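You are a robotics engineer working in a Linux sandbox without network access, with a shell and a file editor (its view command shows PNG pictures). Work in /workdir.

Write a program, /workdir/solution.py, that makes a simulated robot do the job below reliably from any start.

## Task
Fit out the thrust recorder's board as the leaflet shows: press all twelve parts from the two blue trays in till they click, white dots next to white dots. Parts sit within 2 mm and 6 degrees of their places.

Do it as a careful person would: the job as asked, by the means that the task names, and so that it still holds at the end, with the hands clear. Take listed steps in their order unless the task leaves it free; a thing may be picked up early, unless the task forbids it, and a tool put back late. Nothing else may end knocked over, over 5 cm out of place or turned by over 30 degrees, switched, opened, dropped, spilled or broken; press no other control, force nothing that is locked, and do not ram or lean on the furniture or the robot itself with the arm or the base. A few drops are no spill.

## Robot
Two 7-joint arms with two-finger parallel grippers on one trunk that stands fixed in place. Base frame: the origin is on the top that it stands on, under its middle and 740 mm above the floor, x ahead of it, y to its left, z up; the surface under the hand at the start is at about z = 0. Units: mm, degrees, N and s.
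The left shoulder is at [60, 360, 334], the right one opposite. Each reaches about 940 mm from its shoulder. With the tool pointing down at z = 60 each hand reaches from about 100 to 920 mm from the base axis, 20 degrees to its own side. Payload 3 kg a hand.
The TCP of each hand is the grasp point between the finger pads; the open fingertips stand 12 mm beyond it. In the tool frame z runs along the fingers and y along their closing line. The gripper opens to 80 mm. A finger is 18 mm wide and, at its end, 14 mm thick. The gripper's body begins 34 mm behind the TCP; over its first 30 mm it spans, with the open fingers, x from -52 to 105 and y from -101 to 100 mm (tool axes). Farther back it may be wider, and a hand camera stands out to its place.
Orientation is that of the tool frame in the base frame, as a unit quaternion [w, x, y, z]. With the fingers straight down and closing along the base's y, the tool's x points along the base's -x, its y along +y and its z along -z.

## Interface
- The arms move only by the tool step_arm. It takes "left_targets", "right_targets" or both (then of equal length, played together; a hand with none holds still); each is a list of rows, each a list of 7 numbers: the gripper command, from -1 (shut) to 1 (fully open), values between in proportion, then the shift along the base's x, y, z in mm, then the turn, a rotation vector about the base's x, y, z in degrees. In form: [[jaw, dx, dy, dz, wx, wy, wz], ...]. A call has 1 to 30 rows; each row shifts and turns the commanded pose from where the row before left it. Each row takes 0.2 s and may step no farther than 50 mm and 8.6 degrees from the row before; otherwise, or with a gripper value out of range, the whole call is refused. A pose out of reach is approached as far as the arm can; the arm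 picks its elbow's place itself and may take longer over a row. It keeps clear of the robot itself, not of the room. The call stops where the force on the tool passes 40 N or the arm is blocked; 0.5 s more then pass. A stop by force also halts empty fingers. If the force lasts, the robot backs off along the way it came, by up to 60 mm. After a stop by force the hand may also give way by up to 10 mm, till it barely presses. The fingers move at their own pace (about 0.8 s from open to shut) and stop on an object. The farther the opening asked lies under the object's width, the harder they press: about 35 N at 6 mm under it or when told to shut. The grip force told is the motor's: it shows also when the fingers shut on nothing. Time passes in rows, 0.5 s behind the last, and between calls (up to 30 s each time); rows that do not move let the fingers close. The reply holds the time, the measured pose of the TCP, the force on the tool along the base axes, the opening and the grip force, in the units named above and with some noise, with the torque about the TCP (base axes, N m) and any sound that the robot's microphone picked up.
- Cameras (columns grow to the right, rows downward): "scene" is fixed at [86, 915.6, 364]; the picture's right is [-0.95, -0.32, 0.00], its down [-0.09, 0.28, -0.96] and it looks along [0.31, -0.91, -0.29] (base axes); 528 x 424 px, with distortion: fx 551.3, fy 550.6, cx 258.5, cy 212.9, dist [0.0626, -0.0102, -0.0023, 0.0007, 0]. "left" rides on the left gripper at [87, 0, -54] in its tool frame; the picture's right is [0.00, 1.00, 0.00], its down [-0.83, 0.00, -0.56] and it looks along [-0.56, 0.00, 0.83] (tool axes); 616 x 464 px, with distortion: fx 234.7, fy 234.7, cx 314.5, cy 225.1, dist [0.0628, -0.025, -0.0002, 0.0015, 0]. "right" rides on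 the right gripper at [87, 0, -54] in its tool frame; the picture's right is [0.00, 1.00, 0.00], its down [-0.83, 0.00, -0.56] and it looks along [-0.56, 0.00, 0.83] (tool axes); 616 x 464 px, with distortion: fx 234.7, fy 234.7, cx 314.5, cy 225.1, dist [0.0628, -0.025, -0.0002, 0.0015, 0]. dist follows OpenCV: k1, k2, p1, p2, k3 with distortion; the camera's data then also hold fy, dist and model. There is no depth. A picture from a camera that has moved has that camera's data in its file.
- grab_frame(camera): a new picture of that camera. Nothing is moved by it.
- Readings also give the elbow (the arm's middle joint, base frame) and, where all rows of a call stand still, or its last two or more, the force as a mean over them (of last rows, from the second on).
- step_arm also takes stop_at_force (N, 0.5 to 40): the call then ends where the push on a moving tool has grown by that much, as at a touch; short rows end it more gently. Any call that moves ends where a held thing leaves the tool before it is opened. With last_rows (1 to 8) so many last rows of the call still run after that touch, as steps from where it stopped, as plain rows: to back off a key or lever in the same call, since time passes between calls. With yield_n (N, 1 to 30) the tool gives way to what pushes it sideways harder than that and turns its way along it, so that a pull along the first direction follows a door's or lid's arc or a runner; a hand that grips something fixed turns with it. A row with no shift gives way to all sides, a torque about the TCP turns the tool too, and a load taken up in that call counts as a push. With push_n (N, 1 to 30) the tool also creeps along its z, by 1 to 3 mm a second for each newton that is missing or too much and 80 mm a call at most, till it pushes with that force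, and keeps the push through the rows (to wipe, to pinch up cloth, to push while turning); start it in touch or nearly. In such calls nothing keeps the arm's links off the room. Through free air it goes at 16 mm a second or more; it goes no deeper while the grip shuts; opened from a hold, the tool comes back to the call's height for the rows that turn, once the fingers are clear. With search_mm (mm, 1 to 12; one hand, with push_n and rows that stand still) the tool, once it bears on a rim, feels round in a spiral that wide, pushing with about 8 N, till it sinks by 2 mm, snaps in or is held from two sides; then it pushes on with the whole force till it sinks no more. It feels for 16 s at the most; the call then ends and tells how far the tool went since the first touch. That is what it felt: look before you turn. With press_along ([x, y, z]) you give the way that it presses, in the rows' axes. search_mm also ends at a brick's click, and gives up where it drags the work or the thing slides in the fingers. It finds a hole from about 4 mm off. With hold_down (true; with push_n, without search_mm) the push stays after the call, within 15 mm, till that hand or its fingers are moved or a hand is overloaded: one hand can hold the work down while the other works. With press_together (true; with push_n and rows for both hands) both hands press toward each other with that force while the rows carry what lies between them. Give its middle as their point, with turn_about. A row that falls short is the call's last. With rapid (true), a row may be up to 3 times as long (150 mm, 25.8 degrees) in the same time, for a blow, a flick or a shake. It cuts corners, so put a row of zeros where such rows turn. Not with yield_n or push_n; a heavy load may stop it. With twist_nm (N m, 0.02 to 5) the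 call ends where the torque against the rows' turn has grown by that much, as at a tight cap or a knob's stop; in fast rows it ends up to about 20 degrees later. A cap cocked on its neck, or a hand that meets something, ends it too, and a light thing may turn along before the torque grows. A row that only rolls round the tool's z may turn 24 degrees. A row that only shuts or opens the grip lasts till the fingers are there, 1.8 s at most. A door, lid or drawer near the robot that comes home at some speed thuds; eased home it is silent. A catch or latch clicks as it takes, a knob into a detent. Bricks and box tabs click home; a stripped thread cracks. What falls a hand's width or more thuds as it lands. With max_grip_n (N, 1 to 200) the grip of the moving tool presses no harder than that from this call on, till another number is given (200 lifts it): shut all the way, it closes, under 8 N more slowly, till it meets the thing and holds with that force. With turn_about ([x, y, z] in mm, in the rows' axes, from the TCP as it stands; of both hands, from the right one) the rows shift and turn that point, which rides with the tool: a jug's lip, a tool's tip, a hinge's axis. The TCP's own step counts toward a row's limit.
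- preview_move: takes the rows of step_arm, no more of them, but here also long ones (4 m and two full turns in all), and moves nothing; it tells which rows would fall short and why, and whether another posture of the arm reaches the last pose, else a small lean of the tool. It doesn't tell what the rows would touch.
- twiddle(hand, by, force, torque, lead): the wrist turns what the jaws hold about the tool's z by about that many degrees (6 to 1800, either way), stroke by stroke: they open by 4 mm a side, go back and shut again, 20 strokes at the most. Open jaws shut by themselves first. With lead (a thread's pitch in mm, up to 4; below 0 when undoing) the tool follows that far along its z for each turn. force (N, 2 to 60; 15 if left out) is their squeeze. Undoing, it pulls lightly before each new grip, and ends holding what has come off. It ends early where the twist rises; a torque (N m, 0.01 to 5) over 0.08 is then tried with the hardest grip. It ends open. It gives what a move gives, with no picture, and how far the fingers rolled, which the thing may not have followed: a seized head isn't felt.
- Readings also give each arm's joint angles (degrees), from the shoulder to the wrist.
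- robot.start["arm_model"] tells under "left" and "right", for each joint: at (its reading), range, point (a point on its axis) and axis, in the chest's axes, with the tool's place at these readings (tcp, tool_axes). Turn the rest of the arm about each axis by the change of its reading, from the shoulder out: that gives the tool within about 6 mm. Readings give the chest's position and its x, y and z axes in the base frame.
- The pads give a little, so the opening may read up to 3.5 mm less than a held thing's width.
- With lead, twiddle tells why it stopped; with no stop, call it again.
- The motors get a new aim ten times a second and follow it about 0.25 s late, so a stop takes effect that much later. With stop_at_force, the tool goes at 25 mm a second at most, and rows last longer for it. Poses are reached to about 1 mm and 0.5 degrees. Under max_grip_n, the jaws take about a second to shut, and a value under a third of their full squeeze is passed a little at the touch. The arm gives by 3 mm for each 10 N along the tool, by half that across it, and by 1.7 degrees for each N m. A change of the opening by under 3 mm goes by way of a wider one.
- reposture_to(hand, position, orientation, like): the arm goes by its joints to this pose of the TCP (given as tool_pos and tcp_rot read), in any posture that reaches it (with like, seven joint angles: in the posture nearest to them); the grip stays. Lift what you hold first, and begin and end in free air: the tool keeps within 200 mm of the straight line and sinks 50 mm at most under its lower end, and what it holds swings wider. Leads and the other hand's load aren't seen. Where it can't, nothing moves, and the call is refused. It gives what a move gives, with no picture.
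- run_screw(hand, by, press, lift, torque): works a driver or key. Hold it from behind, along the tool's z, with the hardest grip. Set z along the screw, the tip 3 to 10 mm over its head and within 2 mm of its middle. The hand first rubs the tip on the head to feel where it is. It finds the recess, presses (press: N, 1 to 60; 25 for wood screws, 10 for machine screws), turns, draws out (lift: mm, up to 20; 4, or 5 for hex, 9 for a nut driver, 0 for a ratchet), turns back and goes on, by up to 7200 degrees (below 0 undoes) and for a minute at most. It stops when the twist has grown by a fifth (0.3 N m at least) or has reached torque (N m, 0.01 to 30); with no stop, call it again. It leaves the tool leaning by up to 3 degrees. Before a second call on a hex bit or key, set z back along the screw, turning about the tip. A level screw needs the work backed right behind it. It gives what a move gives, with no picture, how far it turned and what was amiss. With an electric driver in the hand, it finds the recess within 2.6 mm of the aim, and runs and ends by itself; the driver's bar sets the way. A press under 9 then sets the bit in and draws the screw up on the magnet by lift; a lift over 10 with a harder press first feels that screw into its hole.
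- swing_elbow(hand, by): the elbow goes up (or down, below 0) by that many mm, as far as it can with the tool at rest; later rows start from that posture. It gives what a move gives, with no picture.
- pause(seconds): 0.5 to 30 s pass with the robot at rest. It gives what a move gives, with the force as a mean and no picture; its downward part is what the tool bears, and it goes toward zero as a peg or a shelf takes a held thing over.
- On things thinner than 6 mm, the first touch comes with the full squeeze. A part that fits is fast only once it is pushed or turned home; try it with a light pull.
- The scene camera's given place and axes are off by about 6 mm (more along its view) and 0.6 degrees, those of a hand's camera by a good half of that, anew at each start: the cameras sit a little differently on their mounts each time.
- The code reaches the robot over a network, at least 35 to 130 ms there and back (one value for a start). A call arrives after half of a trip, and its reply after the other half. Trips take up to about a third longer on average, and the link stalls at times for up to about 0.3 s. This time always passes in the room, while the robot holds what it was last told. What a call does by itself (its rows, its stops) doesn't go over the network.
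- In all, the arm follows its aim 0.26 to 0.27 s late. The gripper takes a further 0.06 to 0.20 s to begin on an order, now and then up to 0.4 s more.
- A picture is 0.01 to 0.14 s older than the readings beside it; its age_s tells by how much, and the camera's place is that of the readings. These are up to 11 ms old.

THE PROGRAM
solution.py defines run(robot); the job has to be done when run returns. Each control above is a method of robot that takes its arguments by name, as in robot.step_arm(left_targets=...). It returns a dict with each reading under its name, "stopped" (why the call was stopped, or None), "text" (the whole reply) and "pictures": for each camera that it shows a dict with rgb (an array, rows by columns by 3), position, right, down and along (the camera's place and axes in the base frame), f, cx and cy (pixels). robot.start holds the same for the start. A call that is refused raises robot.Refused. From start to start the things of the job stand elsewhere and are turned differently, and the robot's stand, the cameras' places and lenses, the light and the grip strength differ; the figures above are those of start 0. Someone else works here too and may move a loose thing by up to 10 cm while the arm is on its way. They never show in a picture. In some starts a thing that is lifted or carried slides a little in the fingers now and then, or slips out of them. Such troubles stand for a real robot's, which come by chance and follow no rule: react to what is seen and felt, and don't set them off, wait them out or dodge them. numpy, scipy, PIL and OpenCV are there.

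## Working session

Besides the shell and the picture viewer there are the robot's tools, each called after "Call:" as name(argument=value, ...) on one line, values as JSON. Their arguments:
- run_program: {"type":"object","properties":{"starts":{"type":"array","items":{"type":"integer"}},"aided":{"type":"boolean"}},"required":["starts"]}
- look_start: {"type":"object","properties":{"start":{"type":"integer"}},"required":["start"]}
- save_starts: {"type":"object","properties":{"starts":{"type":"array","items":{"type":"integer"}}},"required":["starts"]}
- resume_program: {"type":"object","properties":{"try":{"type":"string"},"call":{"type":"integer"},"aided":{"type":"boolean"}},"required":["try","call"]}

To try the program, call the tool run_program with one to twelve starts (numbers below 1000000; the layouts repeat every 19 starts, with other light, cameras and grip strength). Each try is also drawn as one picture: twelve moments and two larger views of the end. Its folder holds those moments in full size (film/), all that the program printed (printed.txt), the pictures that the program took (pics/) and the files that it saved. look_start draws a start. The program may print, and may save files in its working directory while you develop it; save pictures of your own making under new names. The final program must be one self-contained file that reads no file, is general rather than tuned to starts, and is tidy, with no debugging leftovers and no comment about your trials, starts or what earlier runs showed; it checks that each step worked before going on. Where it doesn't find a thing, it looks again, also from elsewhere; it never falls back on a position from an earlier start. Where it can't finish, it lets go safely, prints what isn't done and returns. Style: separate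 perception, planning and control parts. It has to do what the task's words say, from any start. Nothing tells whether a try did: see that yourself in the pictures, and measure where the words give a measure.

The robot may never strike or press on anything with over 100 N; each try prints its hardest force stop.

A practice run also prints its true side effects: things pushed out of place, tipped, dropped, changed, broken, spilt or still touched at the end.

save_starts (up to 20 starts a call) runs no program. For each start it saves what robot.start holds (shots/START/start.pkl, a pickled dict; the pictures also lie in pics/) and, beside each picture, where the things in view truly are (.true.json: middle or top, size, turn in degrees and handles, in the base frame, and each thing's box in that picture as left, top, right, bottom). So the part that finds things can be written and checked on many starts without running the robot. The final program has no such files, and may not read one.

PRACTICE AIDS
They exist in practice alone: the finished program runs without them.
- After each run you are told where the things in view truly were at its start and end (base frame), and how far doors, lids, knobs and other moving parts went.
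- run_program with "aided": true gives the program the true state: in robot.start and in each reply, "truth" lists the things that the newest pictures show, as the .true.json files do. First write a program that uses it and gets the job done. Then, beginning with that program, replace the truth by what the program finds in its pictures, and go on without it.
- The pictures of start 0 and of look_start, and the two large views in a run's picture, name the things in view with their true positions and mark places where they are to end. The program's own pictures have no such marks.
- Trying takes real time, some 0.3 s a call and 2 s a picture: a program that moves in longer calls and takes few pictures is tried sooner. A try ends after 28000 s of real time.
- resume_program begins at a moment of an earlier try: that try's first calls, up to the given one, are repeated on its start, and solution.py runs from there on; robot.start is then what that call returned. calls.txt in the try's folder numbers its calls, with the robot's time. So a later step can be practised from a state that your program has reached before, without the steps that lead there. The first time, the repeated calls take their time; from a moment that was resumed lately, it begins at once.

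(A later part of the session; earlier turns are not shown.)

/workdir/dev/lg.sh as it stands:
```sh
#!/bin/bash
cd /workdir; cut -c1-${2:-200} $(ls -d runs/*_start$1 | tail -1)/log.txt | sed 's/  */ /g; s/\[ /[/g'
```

```bash
cd /workdir; cat dev/tab.txt | head -80; dev/lg.sh 0 170 | grep -v ' pv ' | head -90
```

```text
== start 0 L [546.2, 105.2, 309.3] R [552.2, -402.7, 261.8] scene [ 86.  915.6 364. ] (424, 528, 3) (464, 616, 3) 234.7 chest [-0.1, 0.0, 333.8]
    recorder carrier board     [356.0, 4.0, 18.0] [216.0, 146.0, 36.0] -94.0 0 [0.0, 36.0]
    blue processor module      [183.0, 145.0, 6.0] [44.0, 19.0, 13.0] 132.0 0 [0.0, 13.0]
    green amplifier module     [452.0, 246.0, 9.0] [30.0, 20.0, 11.0] -74.0 0 [4.0, 15.0]
    green amplifier module     [242.0, -242.0, 5.0] [30.0, 20.0, 11.0] -92.0 0 [0.0, 11.0]
    red current module         [481.0, -83.0, 6.0] [26.0, 18.0, 13.0] 45.0 0 [0.0, 13.0]
    purple clock module        [255.0, 399.0, 6.0] [24.0, 22.0, 13.0] 114.0 0 [0.0, 13.0]
    teal display module        [479.0, 103.0, 6.0] [42.0, 26.0, 11.0] -38.0 0 [0.0, 11.0]
    orange relay               [471.0, -32.0, 10.0] [19.0, 16.0, 20.0] -156.0 0 [0.0, 21.0]
    black buzzer               [492.0, 25.0, 8.0] [14.0, 14.0, 15.0] 59.0 0 [0.0, 15.0]
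    yellow fuse                [346.0, -340.0, 6.0] [19.0, 5.0, 17.0] -39.0 87 [3.0, 9.0]
    green terminal plug        [405.0, -263.0, 10.0] [21.0, 12.0, 20.0] -103.0 90 [4.0, 16.0]
    green terminal plug        [382.0, 196.0, 10.0] [21.0, 12.0, 20.0] 71.0 90 [4.0, 16.0]
    silver menu knob           [205.0, 29.0, 8.0] [18.0, 18.0, 15.0] 47.0 0 [0.0, 15.0]
    thrust recorder leaflet    [615.0, -10.0, 133.0] [420.0, 193.0, 265.0] -90.0 0 [0.0, 265.0]
    blue parts tray            [365.0, -265.0, 7.0] [220.0, 220.0, 14.0] -90.0 0 [0.0, 14.0]
    yellow duster              [341.0, -594.0, 17.0] None None None None
== start 1 L [552.1, 92.8, 301.8] R [496.8, -452.2, 248.6] scene [ -51.7   88.8 1046.2] (424, 528, 3) (464, 616, 3) 234.7 chest [0.1, -0.2, 334.0]
    recorder carrier board     [338.0, -80.0, 18.0] [216.0, 146.0, 36.0] -3.0 0 [0.0, 36.0]
    blue processor module      [278.0, 114.0, 10.0] [44.0, 19.0, 13.0] -102.0 0 [4.0, 17.0]
    green amplifier module     [323.0, 277.0, 9.0] [30.0, 20.0, 11.0] -118.0 0 [4.0, 15.0]
    green amplifier module     [450.0, -302.0, 9.0] [30.0, 20.0, 11.0] 127.0 0 [4.0, 15.0]
    red current module         [352.0, -407.0, 10.0] [26.0, 18.0, 13.0] 108.0 0 [4.0, 17.0]
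    purple clock module        [312.0, 346.0, 6.0] [24.0, 22.0, 13.0] -42.0 0 [0.0, 13.0]
    teal display module        [200.0, 267.0, 6.0] [42.0, 26.0, 11.0] 147.0 0 [0.0, 11.0]
    orange relay               [238.0, -359.0, 10.0] [19.0, 16.0, 20.0] 2.0 0 [0.0, 21.0]
    black buzzer               [462.0, 286.0, 11.0] [14.0, 14.0, 15.0] -166.0 90 [3.0, 19.0]
    yellow fuse                [478.0, -59.0, 9.0] [19.0, 5.0, 17.0] -121.0 0 [0.0, 17.0]
    green terminal plug        [271.0, 45.0, 6.0] [21.0, 12.0, 20.0] -155.0 90 [0.0, 12.0]
    green terminal plug        [316.0, 190.0, 10.0] [21.0, 12.0, 20.0] 34.0 90 [4.0, 16.0]
    silver menu knob           [275.0, -305.0, 12.0] [18.0, 18.0, 15.0] -3.0 0 [4.0, 19.0]
    thrust recorder leaflet    [611.0, -32.0, 133.0] [420.0, 193.0, 265.0] -91.0 0 [0.0, 265.0]
    blue parts tray            [365.0, -315.0, 7.0] [220.0, 220.0, 14.0] -90.0 0 [0.0, 14.0]
    yellow duster              [341.0, -644.0, 17.0] None None None None
== start 2 L [623.7, 241.7, 296.6] R [593.9, -308.9, 273.4] scene [ -6.1  40.2 988.2] (424, 528, 3) (464, 616, 3) 234.7 chest [0.0, 0.0, 333.9]
    recorder carrier board     [354.0, 6.0, 18.0] [216.0, 146.0, 36.0] -91.0 0 [0.0, 36.0]
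    blue processor module      [161.0, 285.0, 6.0] [44.0, 19.0, 13.0] 35.0 0 [0.0, 13.0]
    green amplifier module     [416.0, 196.0, 9.0] [30.0, 20.0, 11.0] 74.0 0 [4.0, 15.0]
    green amplifier module     [308.0, -190.0, 9.0] [30.0, 20.0, 11.0] 138.0 0 [4.0, 15.0]
    red current module         [240.0, -232.0, 6.0] [26.0, 18.0, 13.0] 94.0 0 [0.0, 13.0]
    purple clock module        [305.0, 403.0, 6.0] [24.0, 22.0, 13.0] 153.0 0 [0.0, 13.0]
    teal display module        [528.0, 277.0, 6.0] [42.0, 26.0, 11.0] -166.0 0 [0.0, 11.0]
    orange relay               [418.0, -348.0, 14.0] [19.0, 16.0, 20.0] -87.0 0 [4.0, 25.0]
    black buzzer               [456.0, 8.0, 8.0] [14.0, 14.0, 15.0] -149.0 0 [0.0, 15.0]
    yellow fuse                [365.0, -180.0, 6.0] [19.0, 5.0, 17.0] 140.0 87 [3.0, 9.0]
    green terminal plug        [219.0, -121.0, 6.0] [21.0, 12.0, 20.0] -125.0 90 [0.0, 12.0]
    green terminal plug        [226.0, -54.0, 6.0] [21.0, 12.0, 20.0] -45.0 90 [0.0, 12.0]
    silver menu knob           [475.0, -127.0, 8.0] [18.0, 18.0, 15.0] -106.0 0 [0.0, 15.0]
    thrust recorder leaflet    [615.0, -10.0, 133.0] [420.0, 193.0, 265.0] -90.0 0 [0.0, 265.0]
    blue parts tray            [361.0, -268.0, 7.0] [220.0, 220.0, 14.0] -90.0 0 [0.0, 14.0]
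    blue module tray           [365.0, 245.0, 7.0] [220.0, 220.0, 14.0] -90.0 0 [0.0, 14.0]
== start 3 L [485.1, -7.6, 269.1] R [415.8, -475.4, 345.3] scene [ -93.7 -100.8 1014.1] (424, 528, 3) (464, 616, 3) 234.7 chest [-0.1, -0.1, 334.0]
    recorder carrier board     [338.0, -72.0, 18.0] [216.0, 146.0, 36.0] -84.0 0 [0.0, 36.0]
    blue processor module      [395.0, 181.0, 10.0] [44.0, 19.0, 13.0] 170.0 0 [4.0, 17.0]
    green amplifier module     [234.0, 228.0, 9.0] [30.0, 20.0, 11.0] -22.0 0 [4.0, 15.0]
    green amplifier module     [198.0, -191.0, 5.0] [30.0, 20.0, 11.0] 54.0 0 [0.0, 11.0]
    red current module         [265.0, -320.0, 10.0] [26.0, 18.0, 13.0] 71.0 0 [4.0, 17.0]
    purple clock module        [177.0, -41.0, 6.0] [24.0, 22.0, 13.0] -10.0 0 [0.0, 13.0]
    teal display module        [196.0, 45.0, 6.0] [42.0, 26.0, 11.0] -4.0 0 [0.0, 11.0]
    orange relay               [202.0, -82.0, 10.0] [19.0, 16.0, 20.0] -176.0 0 [0.0, 21.0]
    black buzzer               [412.0, 235.0, 12.0] [14.0, 14.0, 15.0] 136.0 0 [4.0, 19.0]
    yellow fuse                [268.0, -440.0, 9.0] [19.0, 5.0, 17.0] -127.0 0 [0.0, 17.0]
    green terminal plug        [171.0, -12.0, 6.0] [21.0, 12.0, 20.0] 7.0 90 [0.0, 12.0]
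    green terminal plug        [308.0, 211.0, 10.0] [21.0, 12.0, 20.0] 18.0 90 [4.0, 16.0]
    silver menu knob           [266.0, -394.0, 12.0] [18.0, 18.0, 15.0] -158.0 0 [4.0, 19.0]
    thrust recorder leaflet    [560.0, -58.0, 133.0] [420.0, 193.0, 265.0] -89.0 0 [0.0, 265.0]
    blue module tray           [315.0, 195.0, 7.0] [220.0, 220.0, 14.0] -90.0 0 [0.0, 14.0]
    yellow duster              [291.0, -644.0, 17.0] None None None None
== start 4 L [593.7, 146.1, 245.2] R [573.6, -317.1, 349.0] scene [ 73.  849.5 319.2] (424, 528, 3) (464, 616, 3) 234.7 chest [-0.0, -0.2, 334.0]
    recorder carrier board     [365.0, 40.0, 18.0] [216.0, 146.0, 36.0] -90.0 0 [0.0, 36.0]
    blue processor module      [193.0, 234.0, 6.0] [44.0, 19.0, 13.0] -140.0 0 [0.0, 13.0]
    green amplifier module     [268.0, 385.0, 9.0] [30.0, 20.0, 11.0] 90.0 0 [4.0, 15.0]
    green amplifier module     [487.0, -297.0, 5.0] [30.0, 20.0, 11.0] 93.0 0 [0.0, 11.0]
    red current module         [408.0, -275.0, 10.0] [26.0, 18.0, 13.0] 164.0 0 [4.0, 17.0]
    purple clock module        [298.0, 264.0, 12.0] [24.0, 22.0, 13.0] -40.0 1 [6.0, 19.0]
    teal display module        [432.0, 220.0, 10.0] [42.0, 26.0, 11.0] -65.0 0 [4.0, 15.0]
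    orange relay               [467.0, 128.0, 10.0] [19.0, 16.0, 20.0] 34.0 0 [0.0, 21.0]
    black buzzer               [380.0, 173.0, 8.0] [14.0, 14.0, 15.0] 66.0 0 [0.0, 15.0]
    yellow fuse                [398.0, -165.0, 6.0] [19.0, 5.0, 17.0] 75.0 87 [3.0, 9.0]
    green terminal plug        [389.0, -341.0, 6.0] [21.0, 12.0, 20.0] -3.0 90 [0.0, 12.0]
 16 search_board 0.36 [357. 3. 0.] -95 
 16 search_board 0.40 [354. 7. 0.] -94 (5s)
 40 stop row 7 (right hand): TOUCH
 42 feel_table_height 0.50 
 42 calibrate 6 views [-0.83 0.45 3.17] [-0.25 -0.18 0.01] board [355.75 3.68 0.29] -94.1 misfit 1.20 (15s)
 68 stop row 7 (left hand): TOUCH
 70 feel_table_height 0.40 
 70 calibrate 6 views [0.66 -0.83 -0.25] [0.17 -0.1 -0.09] board [354.73 2.6 0.07] -94.1 misfit 1.47 (17s)
 90 follow_board True 0.37 [-0.1 -0.2 -0.3 0.1] 
 90 note_all leaflet [521. -9. 0.] trays [[365.0, -265.0], [364.0, 243.0]]
 ampl[244, -242] rela[470, -35] ampl[451, 246] ampl[403, -263] ampl[384, 195] curr[480, -83] fuse[344, -342] knob[202, 28] proc[181, 145] cloc[256, 396] knob[493, 24
 90 ===== THRUST t=150 cpu=60
 97 recognise 1v amplifier [241.3 -243. 5.6] y-92 up[0. 0. 1.] low0.2 s5.7 m0.15 TRUE d[-0.7 -1. 0.6] dyaw 0 tilt 0 
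 100 recognise 2v amplifier [241.2 -243. 5.3] y-92 up[0. 0. 1.] low-0.1 s4.2 m0.16 TRUE d[-0.8 -1. 0.3] dyaw -0 tilt 0 (4s)
 101 pick left [241.2 -243. 17.7] y-182 t0 in part [0. 0. 17.7] open 38 cost 0.5
 105 refit 3v [-0. 0.1 0.1 0.1] s3.7 TRUE d[-0.8 -0.9 0.5] dyaw 0 tilt 0 
 110 ease_in short -0.2 off [0. 0.1 0.2] F [0.1 0.2 0.3] 
 112 grip w 28.9/30.0 F [-0.4 -0.3 0.5] 
 116 fit_grip [0.5 -0.3 0. 0. -0. -0.2] marks [-159, -175] TRUE d[-1.5 -1.5 -0. ] dyaw 0 tilt 0 
 116 follow_board True 0.41 [0. -0.1 -0.4 0.1] 
 129 heard: snap
 131 press True c4.4 h0.1 [402.7 66.8 36.8] y-184 t0 7.1/1 6.6/1 4.7/1 4.5/2 4.4/6 4.2/8 4.0/12 3.1/14 0.4/8 0.1/12 0.1/4 side [1.1 -0.8] F [0. -5.] 
 134 refit 1v [-0.1 -0.2 0. -0.7] s3.1 TRUE d[-0.9 -1.2 -0.3] dyaw -1 tilt 1 
 134 ===== TORQUE t=229 cpu=71
 137 recognise 1v amplifier [451.1 245.1 11.2] y-74 up[0. 0. 1.] low5.9 s3.1 m0.22 TRUE d[-0.9 -0.9 2.2] dyaw -0 tilt 0 
 140 recognise 2v amplifier [451. 245.1 9. ] y-74 up[0. 0. 1.] low3.6 s3.2 m0.18 TRUE d[-1. -0.9 -0. ] dyaw -0 tilt 0 
 141 pick left [448.1 244.3 21.6] y16 t0 in part [-0. -3. 17.7] open 34 cost 2.6
 145 refit 3v [0. 0.1 -0.1 -0.1] s4.8 TRUE d[-1. -0.8 0.2] dyaw -0 tilt 0 
 151 stop row 4 (left hand): TOUCH
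 152 ease_in short 5.3 off [0.1 -1. -5.3] F [0.3 -0.3 0.9] 
 152 !!! SETBACK in pick the fingers met something above the amplifier
 155 make_safe done 
 178 follow_board True 0.41 [1. 1.2 -0. -0.2] 
 178 note_all leaflet [521. -13. 0.] trays [[365.0, -265.0], [365.0, 243.0]]
 rela[472, -34] curr[480, -83] ampl[403, -263] ampl[384, 193] fuse[344, -341] knob[202, 28] proc[181, 146] cloc[256, 397] knob[492, 23] disp[478, 101] knob[196, 128]
 178 ===== TORQUE t=286 cpu=89
 181 recognise 1v terminal plug [405.3 -262.3 10.5] y-103 up[-0. 1. 0.] low4.7 s5.3 m0.07 TRUE d[0.3 0.7 0.5] dyaw -0 tilt 90 
 184 recognise 2v None amplifier [405. -262. 10.] 
 187 recognise 2v None amplifier [405. -262. 10.] 
 190 recognise 2v None amplifier [405. -262. 10.] 
 195 recognise 1v terminal plug [382.3 193.6 10.2] y71 up[-0. 1. -0.] low4.4 s5.0 m0.11 TRUE d[-0.7 -0.4 0.2] dyaw 0 tilt 90 
 198 recognise 2v terminal plug [382.3 193.5 10.3] y71 up[0. 1. -0.] low4.5 s3.8 m0.08 TRUE d[-0.7 -0.5 0.3] dyaw -0 tilt 90 
 203 recognise 1v None amplifier [412. -247. 10.] 
 206 recognise 1v None amplifier [412. -247. 10.] 
 226 follow_board True 0.38 [-1.1 -1.3 -0.1 0.1] 
 226 note_all leaflet [521. -12. 0.] trays [[366.0, -264.0], [365.0, 243.0]]
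 rela[470, -33] ampl[452, 246] ampl[354, -239] curr[480, -83] fuse[344, -341] knob[202, 28] proc[181, 147] cloc[256, 397] knob[492, 24] disp[478, 102] knob[196, 129]
 229 recognise 1v amplifier [451.7 244.4 8.8] y-74 up[0. 0. 1.] low3.5 s1.7 m0.27 TRUE d[-0.3 -0.6 -0.2] dyaw -0 tilt 0 
 232 recognise 2v amplifier [451.7 244.4 9.6] y-74 up[0. -0. 1.] low4.2 s1.7 m0.21 TRUE d[-0.3 -0.6 0.6] dyaw -0 tilt 0 (4s)
 232 recognise 2v None amplifier [444. 262. 10.] (4s)
 232 !!! SETBACK in advance there is no way to take the amplifier
 234 make_safe done 
 254 follow_board True 0.37 [-0. 0.1 -0.3 -0. ] 
 254 note_all leaflet [521. -14. 0.] trays [[365.0, -265.0], [364.0, 243.0]]
 ampl[354, -239] ampl[384, 193] curr[480, -83] fuse[344, -342] rela[472, -35] knob[202, 28] proc[181, 145] cloc[254, 397] knob[492, 24] disp[478, 102] curr[468, -95]
 254 ===== TORQUE t=435 cpu=156
 257 recognise 1v terminal plug [355.7 -238.4 11.3] y-102 up[-0. 1. 0.] low5.5 s5.5 m0.07 TRUE d[0.7 -0.4 1.3] dyaw 0 tilt 90 
 260 recognise 2v terminal plug [355.8 -238.3 9.8] y-102 up[-0. 1. 0.] low4.0 s5.1 m0.04 TRUE d[0.8 -0.3 -0.2] dyaw 0 tilt 90 (5s)
 265 recognise 1v terminal plug [382. 193.7 11.3] y71 up[-0. 1. -0.] low5.5 s4.7 m0.17 TRUE d[-1. -0.3 1.3] dyaw -0 tilt 90 
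 268 recognise 2v terminal plug [382. 193.6 9.8] y71 up[0. 1. -0.] low4.0 s3.7 m0.08 TRUE d[-1. -0.4 -0.2] dyaw 0 tilt 90 (4s)
 268 recognise 2v None amplifier [374. 177. 10.] 
 271 recognise 1v None amplifier [374. 177. 10.] 
 274 recognise 1v None amplifier [374. 177. 10.] 
 294 follow_board True 0.42 [1.2 0.9 -0.1 -0. ] 
 294 note_all leaflet [521. -13. 0.] trays [[365.0, -264.0], [365.0, 242.0]]
 ampl[452, 245] curr[480, -83] fuse[344, -341] rela[470, -34] knob[202, 28] proc[181, 146] cloc[254, 397] knob[493, 23] disp[478, 101] knob[196, 128]? knob[466, 131]
 300 recognise 1v amplifier [451.3 244.3 8.7] y-74 up[0. 0. 1.] low3.3 s1.7 m0.27 TRUE d[-0.7 -0.7 -0.3] dyaw -0 tilt 0 
 303 recognise 2v amplifier [451.3 244.3 9.4] y-74 up[0. 0. 1.] low4.1 s1.7 m0.22 TRUE d[-0.7 -0.7 0.4] dyaw -0 tilt 0 
 303 recognise 2v None amplifier [444. 262. 10.] 
 303 recognise 2v None amplifier [458. 227. 10.] 
 303 !!! SETBACK in advance there is no way to take the amplifier
 305 make_safe done 
 325 follow_board True 0.36 [-1.3 -1. -0.3 0.1] 
 325 note_all leaflet [521. -14. 0.] trays [[365.0, -265.0], [365.0, 242.0]]
 ampl[354, -239] ampl[384, 193] curr[480, -84] rela[472, -35] fuse[344, -342] knob[202, 28] proc[181, 145] cloc[254, 397] knob[492, 24] disp[478, 102] knob[196, 129]
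 325 ===== TORQUE t=574 cpu=222
 328 recognise 1v terminal plug [355.8 -238.1 11.4] y-102 up[-0. 1. 0.] low5.6 s5.5 m0.08 TRUE d[0.8 -0.1 1.4] dyaw -0 tilt 90 
 331 recognise 2v terminal plug [355.9 -238.1 9.8] y-102 up[-0. 1. -0.] low4.0 s4.9 m0.06 TRUE d[0.9 -0.1 -0.2] dyaw 0 tilt 90 
 336 recognise 1v terminal plug [381.8 193.7 11.4] y71 up[-0. 1. 0.] low5.6 s4.7 m0.11 TRUE d[-1.2 -0.3 1.4] dyaw -0 tilt 90 
 339 recognise 2v terminal plug [381.8 193.5 9.6] y71 up[-0. 1. -0.] low3.8 s4.1 m0.08 TRUE d[-1.2 -0.5 -0.4] dyaw -0 tilt 90 
 339 recognise 2v None amplifier [374. 177. 10.] 
 342 recognise 1v None amplifier [374. 177. 10.] 
 345 recognise 1v None amplifier [374. 177. 10.] 
 366 follow_board True 0.39 [0.3 0.1 -0.3 0. ] 
 366 note_all leaflet [522. -15. 0.] trays [[365.0, -264.0], [365.0, 242.0]]
 ampl[452, 244] rela[470, -35] curr[480, -83] fuse[344, -342] knob[202, 28] proc[181, 145] cloc[254, 397] knob[493, 24] disp[478, 102] knob[196, 127]? ampl[444, 261]
 371 recognise 1v amplifier [451.5 244.1 9. ] y-74 up[0. 0. 1.] low3.7 s1.9 m0.25 TRUE d[-0.5 -0.9 0. ] dyaw -0 tilt 0 
 374 recognise 2v amplifier [451.5 244.1 9.2] y-74 up[0. 0. 1.] low3.9 s1.9 m0.21 TRUE d[-0.5 -0.9 0.2] dyaw 0 tilt 0 
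 374 recognise 2v None amplifier [444. 261. 10.] 
 374 recognise 2v None amplifier [458. 226. 10.] 
```

```bash
cd /workdir; for s in 0 1 2 3 4 5 6 7 8 9; do echo "#### $s"; dev/lg.sh $s 150 | grep -E 'SETBACK|=====|END' | awk '{k=$0; sub(/^ *[0-9]+ /,"",k); sub(/t=.*/,"",k); if(c[k]++<2) print}' ; done
```

```text
#### 0
 90 ===== THRUST t=150 cpu=60
 134 ===== TORQUE t=229 cpu=71
 152 !!! SETBACK in pick the fingers met something above the amplifier
 178 ===== TORQUE t=286 cpu=89
 232 !!! SETBACK in advance there is no way to take the amplifier
 303 !!! SETBACK in advance there is no way to take the amplifier
 746 !!! SETBACK in fit giving up on TORQUE
 748 END t=1405 cpu=584
#### 1
 93 ===== THRUST t=155 cpu=55
 121 ===== THRUST t=211 cpu=64
 157 ===== TORQUE t=260 cpu=72
 197 ===== FUSE t=324 cpu=86
 232 ===== CURRENT t=371 cpu=92
 270 ===== CLOCK t=426 cpu=101
 301 ===== CLOCK t=475 cpu=109
 340 ===== CPU t=527 cpu=117
 362 ===== CPU t=570 cpu=130
 400 !!! SETBACK in pick the fingers met something above the processor
 508 ===== RELAY t=780 cpu=189
 516 !!! SETBACK in pick there is no way for the left hand to [237. -359. 63.]
 541 ===== RELAY t=822 cpu=207
 609 ===== BUZZER t=931 cpu=225
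 630 ===== BUZZER t=965 cpu=233
 650 !!! SETBACK in pick the fingers met something above the buzzer
 830 !!! SETBACK in grip the right hand did not get a proper hold of the buzzer
 914 !!! SETBACK in grip the right hand did not get a proper hold of the buzzer
 981 !!! SETBACK in confirm the buzzer is no longer where it was
1312 !!! SETBACK in seat the buzzer does not go in
1312 !!! SETBACK in fit giving up on BUZZER
1322 END t=1859 cpu=406
#### 2
 90 ===== THRUST t=146 cpu=57
 132 ===== TORQUE t=230 cpu=69
 172 ===== FUSE t=290 cpu=79
 233 !!! SETBACK in unwind the left hand did not get where it was sent (out of reach)
 238 !!! SETBACK in unwind the left hand did not get where it was sent (out of reach)
 283 ===== FUSE t=404 cpu=96
 371 ===== CURRENT t=531 cpu=108
 415 ===== CLOCK t=593 cpu=116
 442 ===== CLOCK t=635 cpu=125
 455 !!! SETBACK in pick the right hand did not get where it was sent (out of reach)
 542 !!! SETBACK in put_down there is no room to put the clock module down
 557 !!! SETBACK in put_down there is no room to put the clock module down
 632 !!! SETBACK in fit giving up on CLOCK
 677 END t=770 cpu=161
#### 3
 88 ===== THRUST t=147 cpu=56
 131 ===== TORQUE t=232 cpu=68
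 216 ===== FUSE t=353 cpu=80
 246 ===== FUSE t=406 cpu=89
 292 !!! SETBACK in put_down there is no room to put the fuse down
 302 !!! SETBACK in put_down there is no room to put the fuse down
 352 !!! SETBACK in fit giving up on FUSE
 382 END t=454 cpu=105
#### 4
 86 ===== THRUST t=143 cpu=61
 111 !!! SETBACK in grip the right hand did not get a proper hold of the amplifier
 135 ===== THRUST t=235 cpu=80
 143 !!! SETBACK in advance there is no way to take the amplifier
 181 !!! SETBACK in pick the fingers met something above the amplifier
 212 !!! SETBACK in advance there is no way to take the amplifier
 309 !!! SETBACK in grip the right hand did not get a proper hold of the amplifier
 368 !!! SETBACK in fit giving up on THRUST
 371 END t=670 cpu=270
#### 5
 92 ===== THRUST t=153 cpu=61
 155 ===== THRUST t=263 cpu=90
 195 ===== TORQUE t=318 cpu=97
 262 !!! SETBACK in advance there is no way to take the amplifier
 286 ===== TORQUE t=492 cpu=178
 331 !!! SETBACK in advance there is no way to take the amplifier
 821 !!! SETBACK in fit giving up on TORQUE
 824 END t=1610 cpu=717
#### 6
 95 ===== THRUST t=155 cpu=55
 150 ===== TORQUE t=251 cpu=69
 161 !!! SETBACK in find the right hand did not get where it was sent (out of reach)
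 166 !!! SETBACK in unwind the right hand did not get where it was sent (out of reach)
 171 !!! SETBACK in unwind the right hand did not get where it was sent (out of reach)
 201 !!! SETBACK in fit giving up on TORQUE
 216 END t=288 cpu=75
#### 7
 89 ===== THRUST t=146 cpu=56
 130 ===== TORQUE t=218 cpu=65
 171 ===== FUSE t=282 cpu=76
 183 !!! SETBACK in confirm the fuse is no longer where it was
 207 ===== FUSE t=328 cpu=91
 252 ===== CURRENT t=407 cpu=101
 279 ===== CURRENT t=446 cpu=108
 365 !!! SETBACK in check_seated the current module is not seen in its socket
 428 ===== CLOCK t=673 cpu=142
 450 ===== CLOCK t=711 cpu=150
 488 ===== CPU t=769 cpu=158
 687 !!! SETBACK in seat the processor does not go in
 719 ===== CPU t=1071 cpu=195
 756 ===== RELAY t=1134 cpu=204
 798 ===== RELAY t=1183 cpu=214
 843 ===== BUZZER t=1247 cpu=222
 879 ===== DISPLAY t=1299 cpu=232
 917 ===== MOTOR t=1356 cpu=242
 946 ===== MOTOR t=1405 cpu=251
1014 ===== POWER t=1502 cpu=259
1042 ===== POWER t=1550 cpu=268
1242 !!! SETBACK in seat the terminal plug does not go in
1523 ===== MENU t=2146 cpu=334
1611 ===== MENU t=2269 cpu=373
1668 END t=2350 cpu=389
#### 8
 94 ===== THRUST t=155 cpu=57
 136 ===== TORQUE t=236 cpu=71
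 163 ===== TORQUE t=278 cpu=81
 204 ===== FUSE t=336 cpu=89
 228 ===== FUSE t=377 cpu=99
 327 ===== CURRENT t=519 cpu=112
 372 ===== CLOCK t=595 cpu=123
 415 ===== CPU t=657 cpu=131
 457 ===== RELAY t=718 cpu=144
 499 ===== BUZZER t=782 cpu=152
 551 ===== DISPLAY t=863 cpu=165
 563 !!! SETBACK in unwind the right hand did not get where it was sent (out of reach)
 564 !!! SETBACK in unwind the right hand did not get where it was sent (out of reach)
 571 !!! SETBACK in fit giving up on DISPLAY
 574 END t=890 cpu=174
#### 9
 98 ===== THRUST t=162 cpu=57
 147 ===== TORQUE t=246 cpu=68
 190 ===== FUSE t=318 cpu=79
 236 ===== CURRENT t=386 cpu=85
 280 ===== CLOCK t=457 cpu=93
 296 !!! SETBACK in advance there is no way to take the clock module
 321 ===== CLOCK t=514 cpu=116
 357 !!! SETBACK in advance there is no way to take the clock module
 759 !!! SETBACK in unwind the right hand did not get where it was sent (out of reach)
 759 !!! SETBACK in fit giving up on CLOCK
 762 END t=1151 cpu=312
```

```bash
cd /workdir/dev; cat pics.py; export OMP_NUM_THREADS=1; CROP=120,400,170,470 SC=2 python3 pics.py 0 137 140 145 229 232 300
```

```text
from replay import *
R=records(rundir(sys.argv[1]))
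crop=[int(v) for v in os.environ.get('CROP','0,464,0,616').split(',')]; sc=float(os.environ.get('SC',.7)); ims=[]
for n in sys.argv[2:]:
    k=int(n)
    while R[k][0]!='grab_frame': k-=1
    im=list(unpack(R[k][2])['pictures'].values())[0]['rgb'][crop[0]:crop[1],crop[2]:crop[3]][::-1,::-1,::-1]
    im=cv2.resize(im,None,fx=sc,fy=sc,interpolation=cv2.INTER_CUBIC if sc>1 else cv2.INTER_AREA); cv2.putText(im,str(k),(3,14),0,.5,(255,255,255),1); ims.append(im)
tile(ims,min(len(ims),max(1,1700//ims[0].shape[1])))
```

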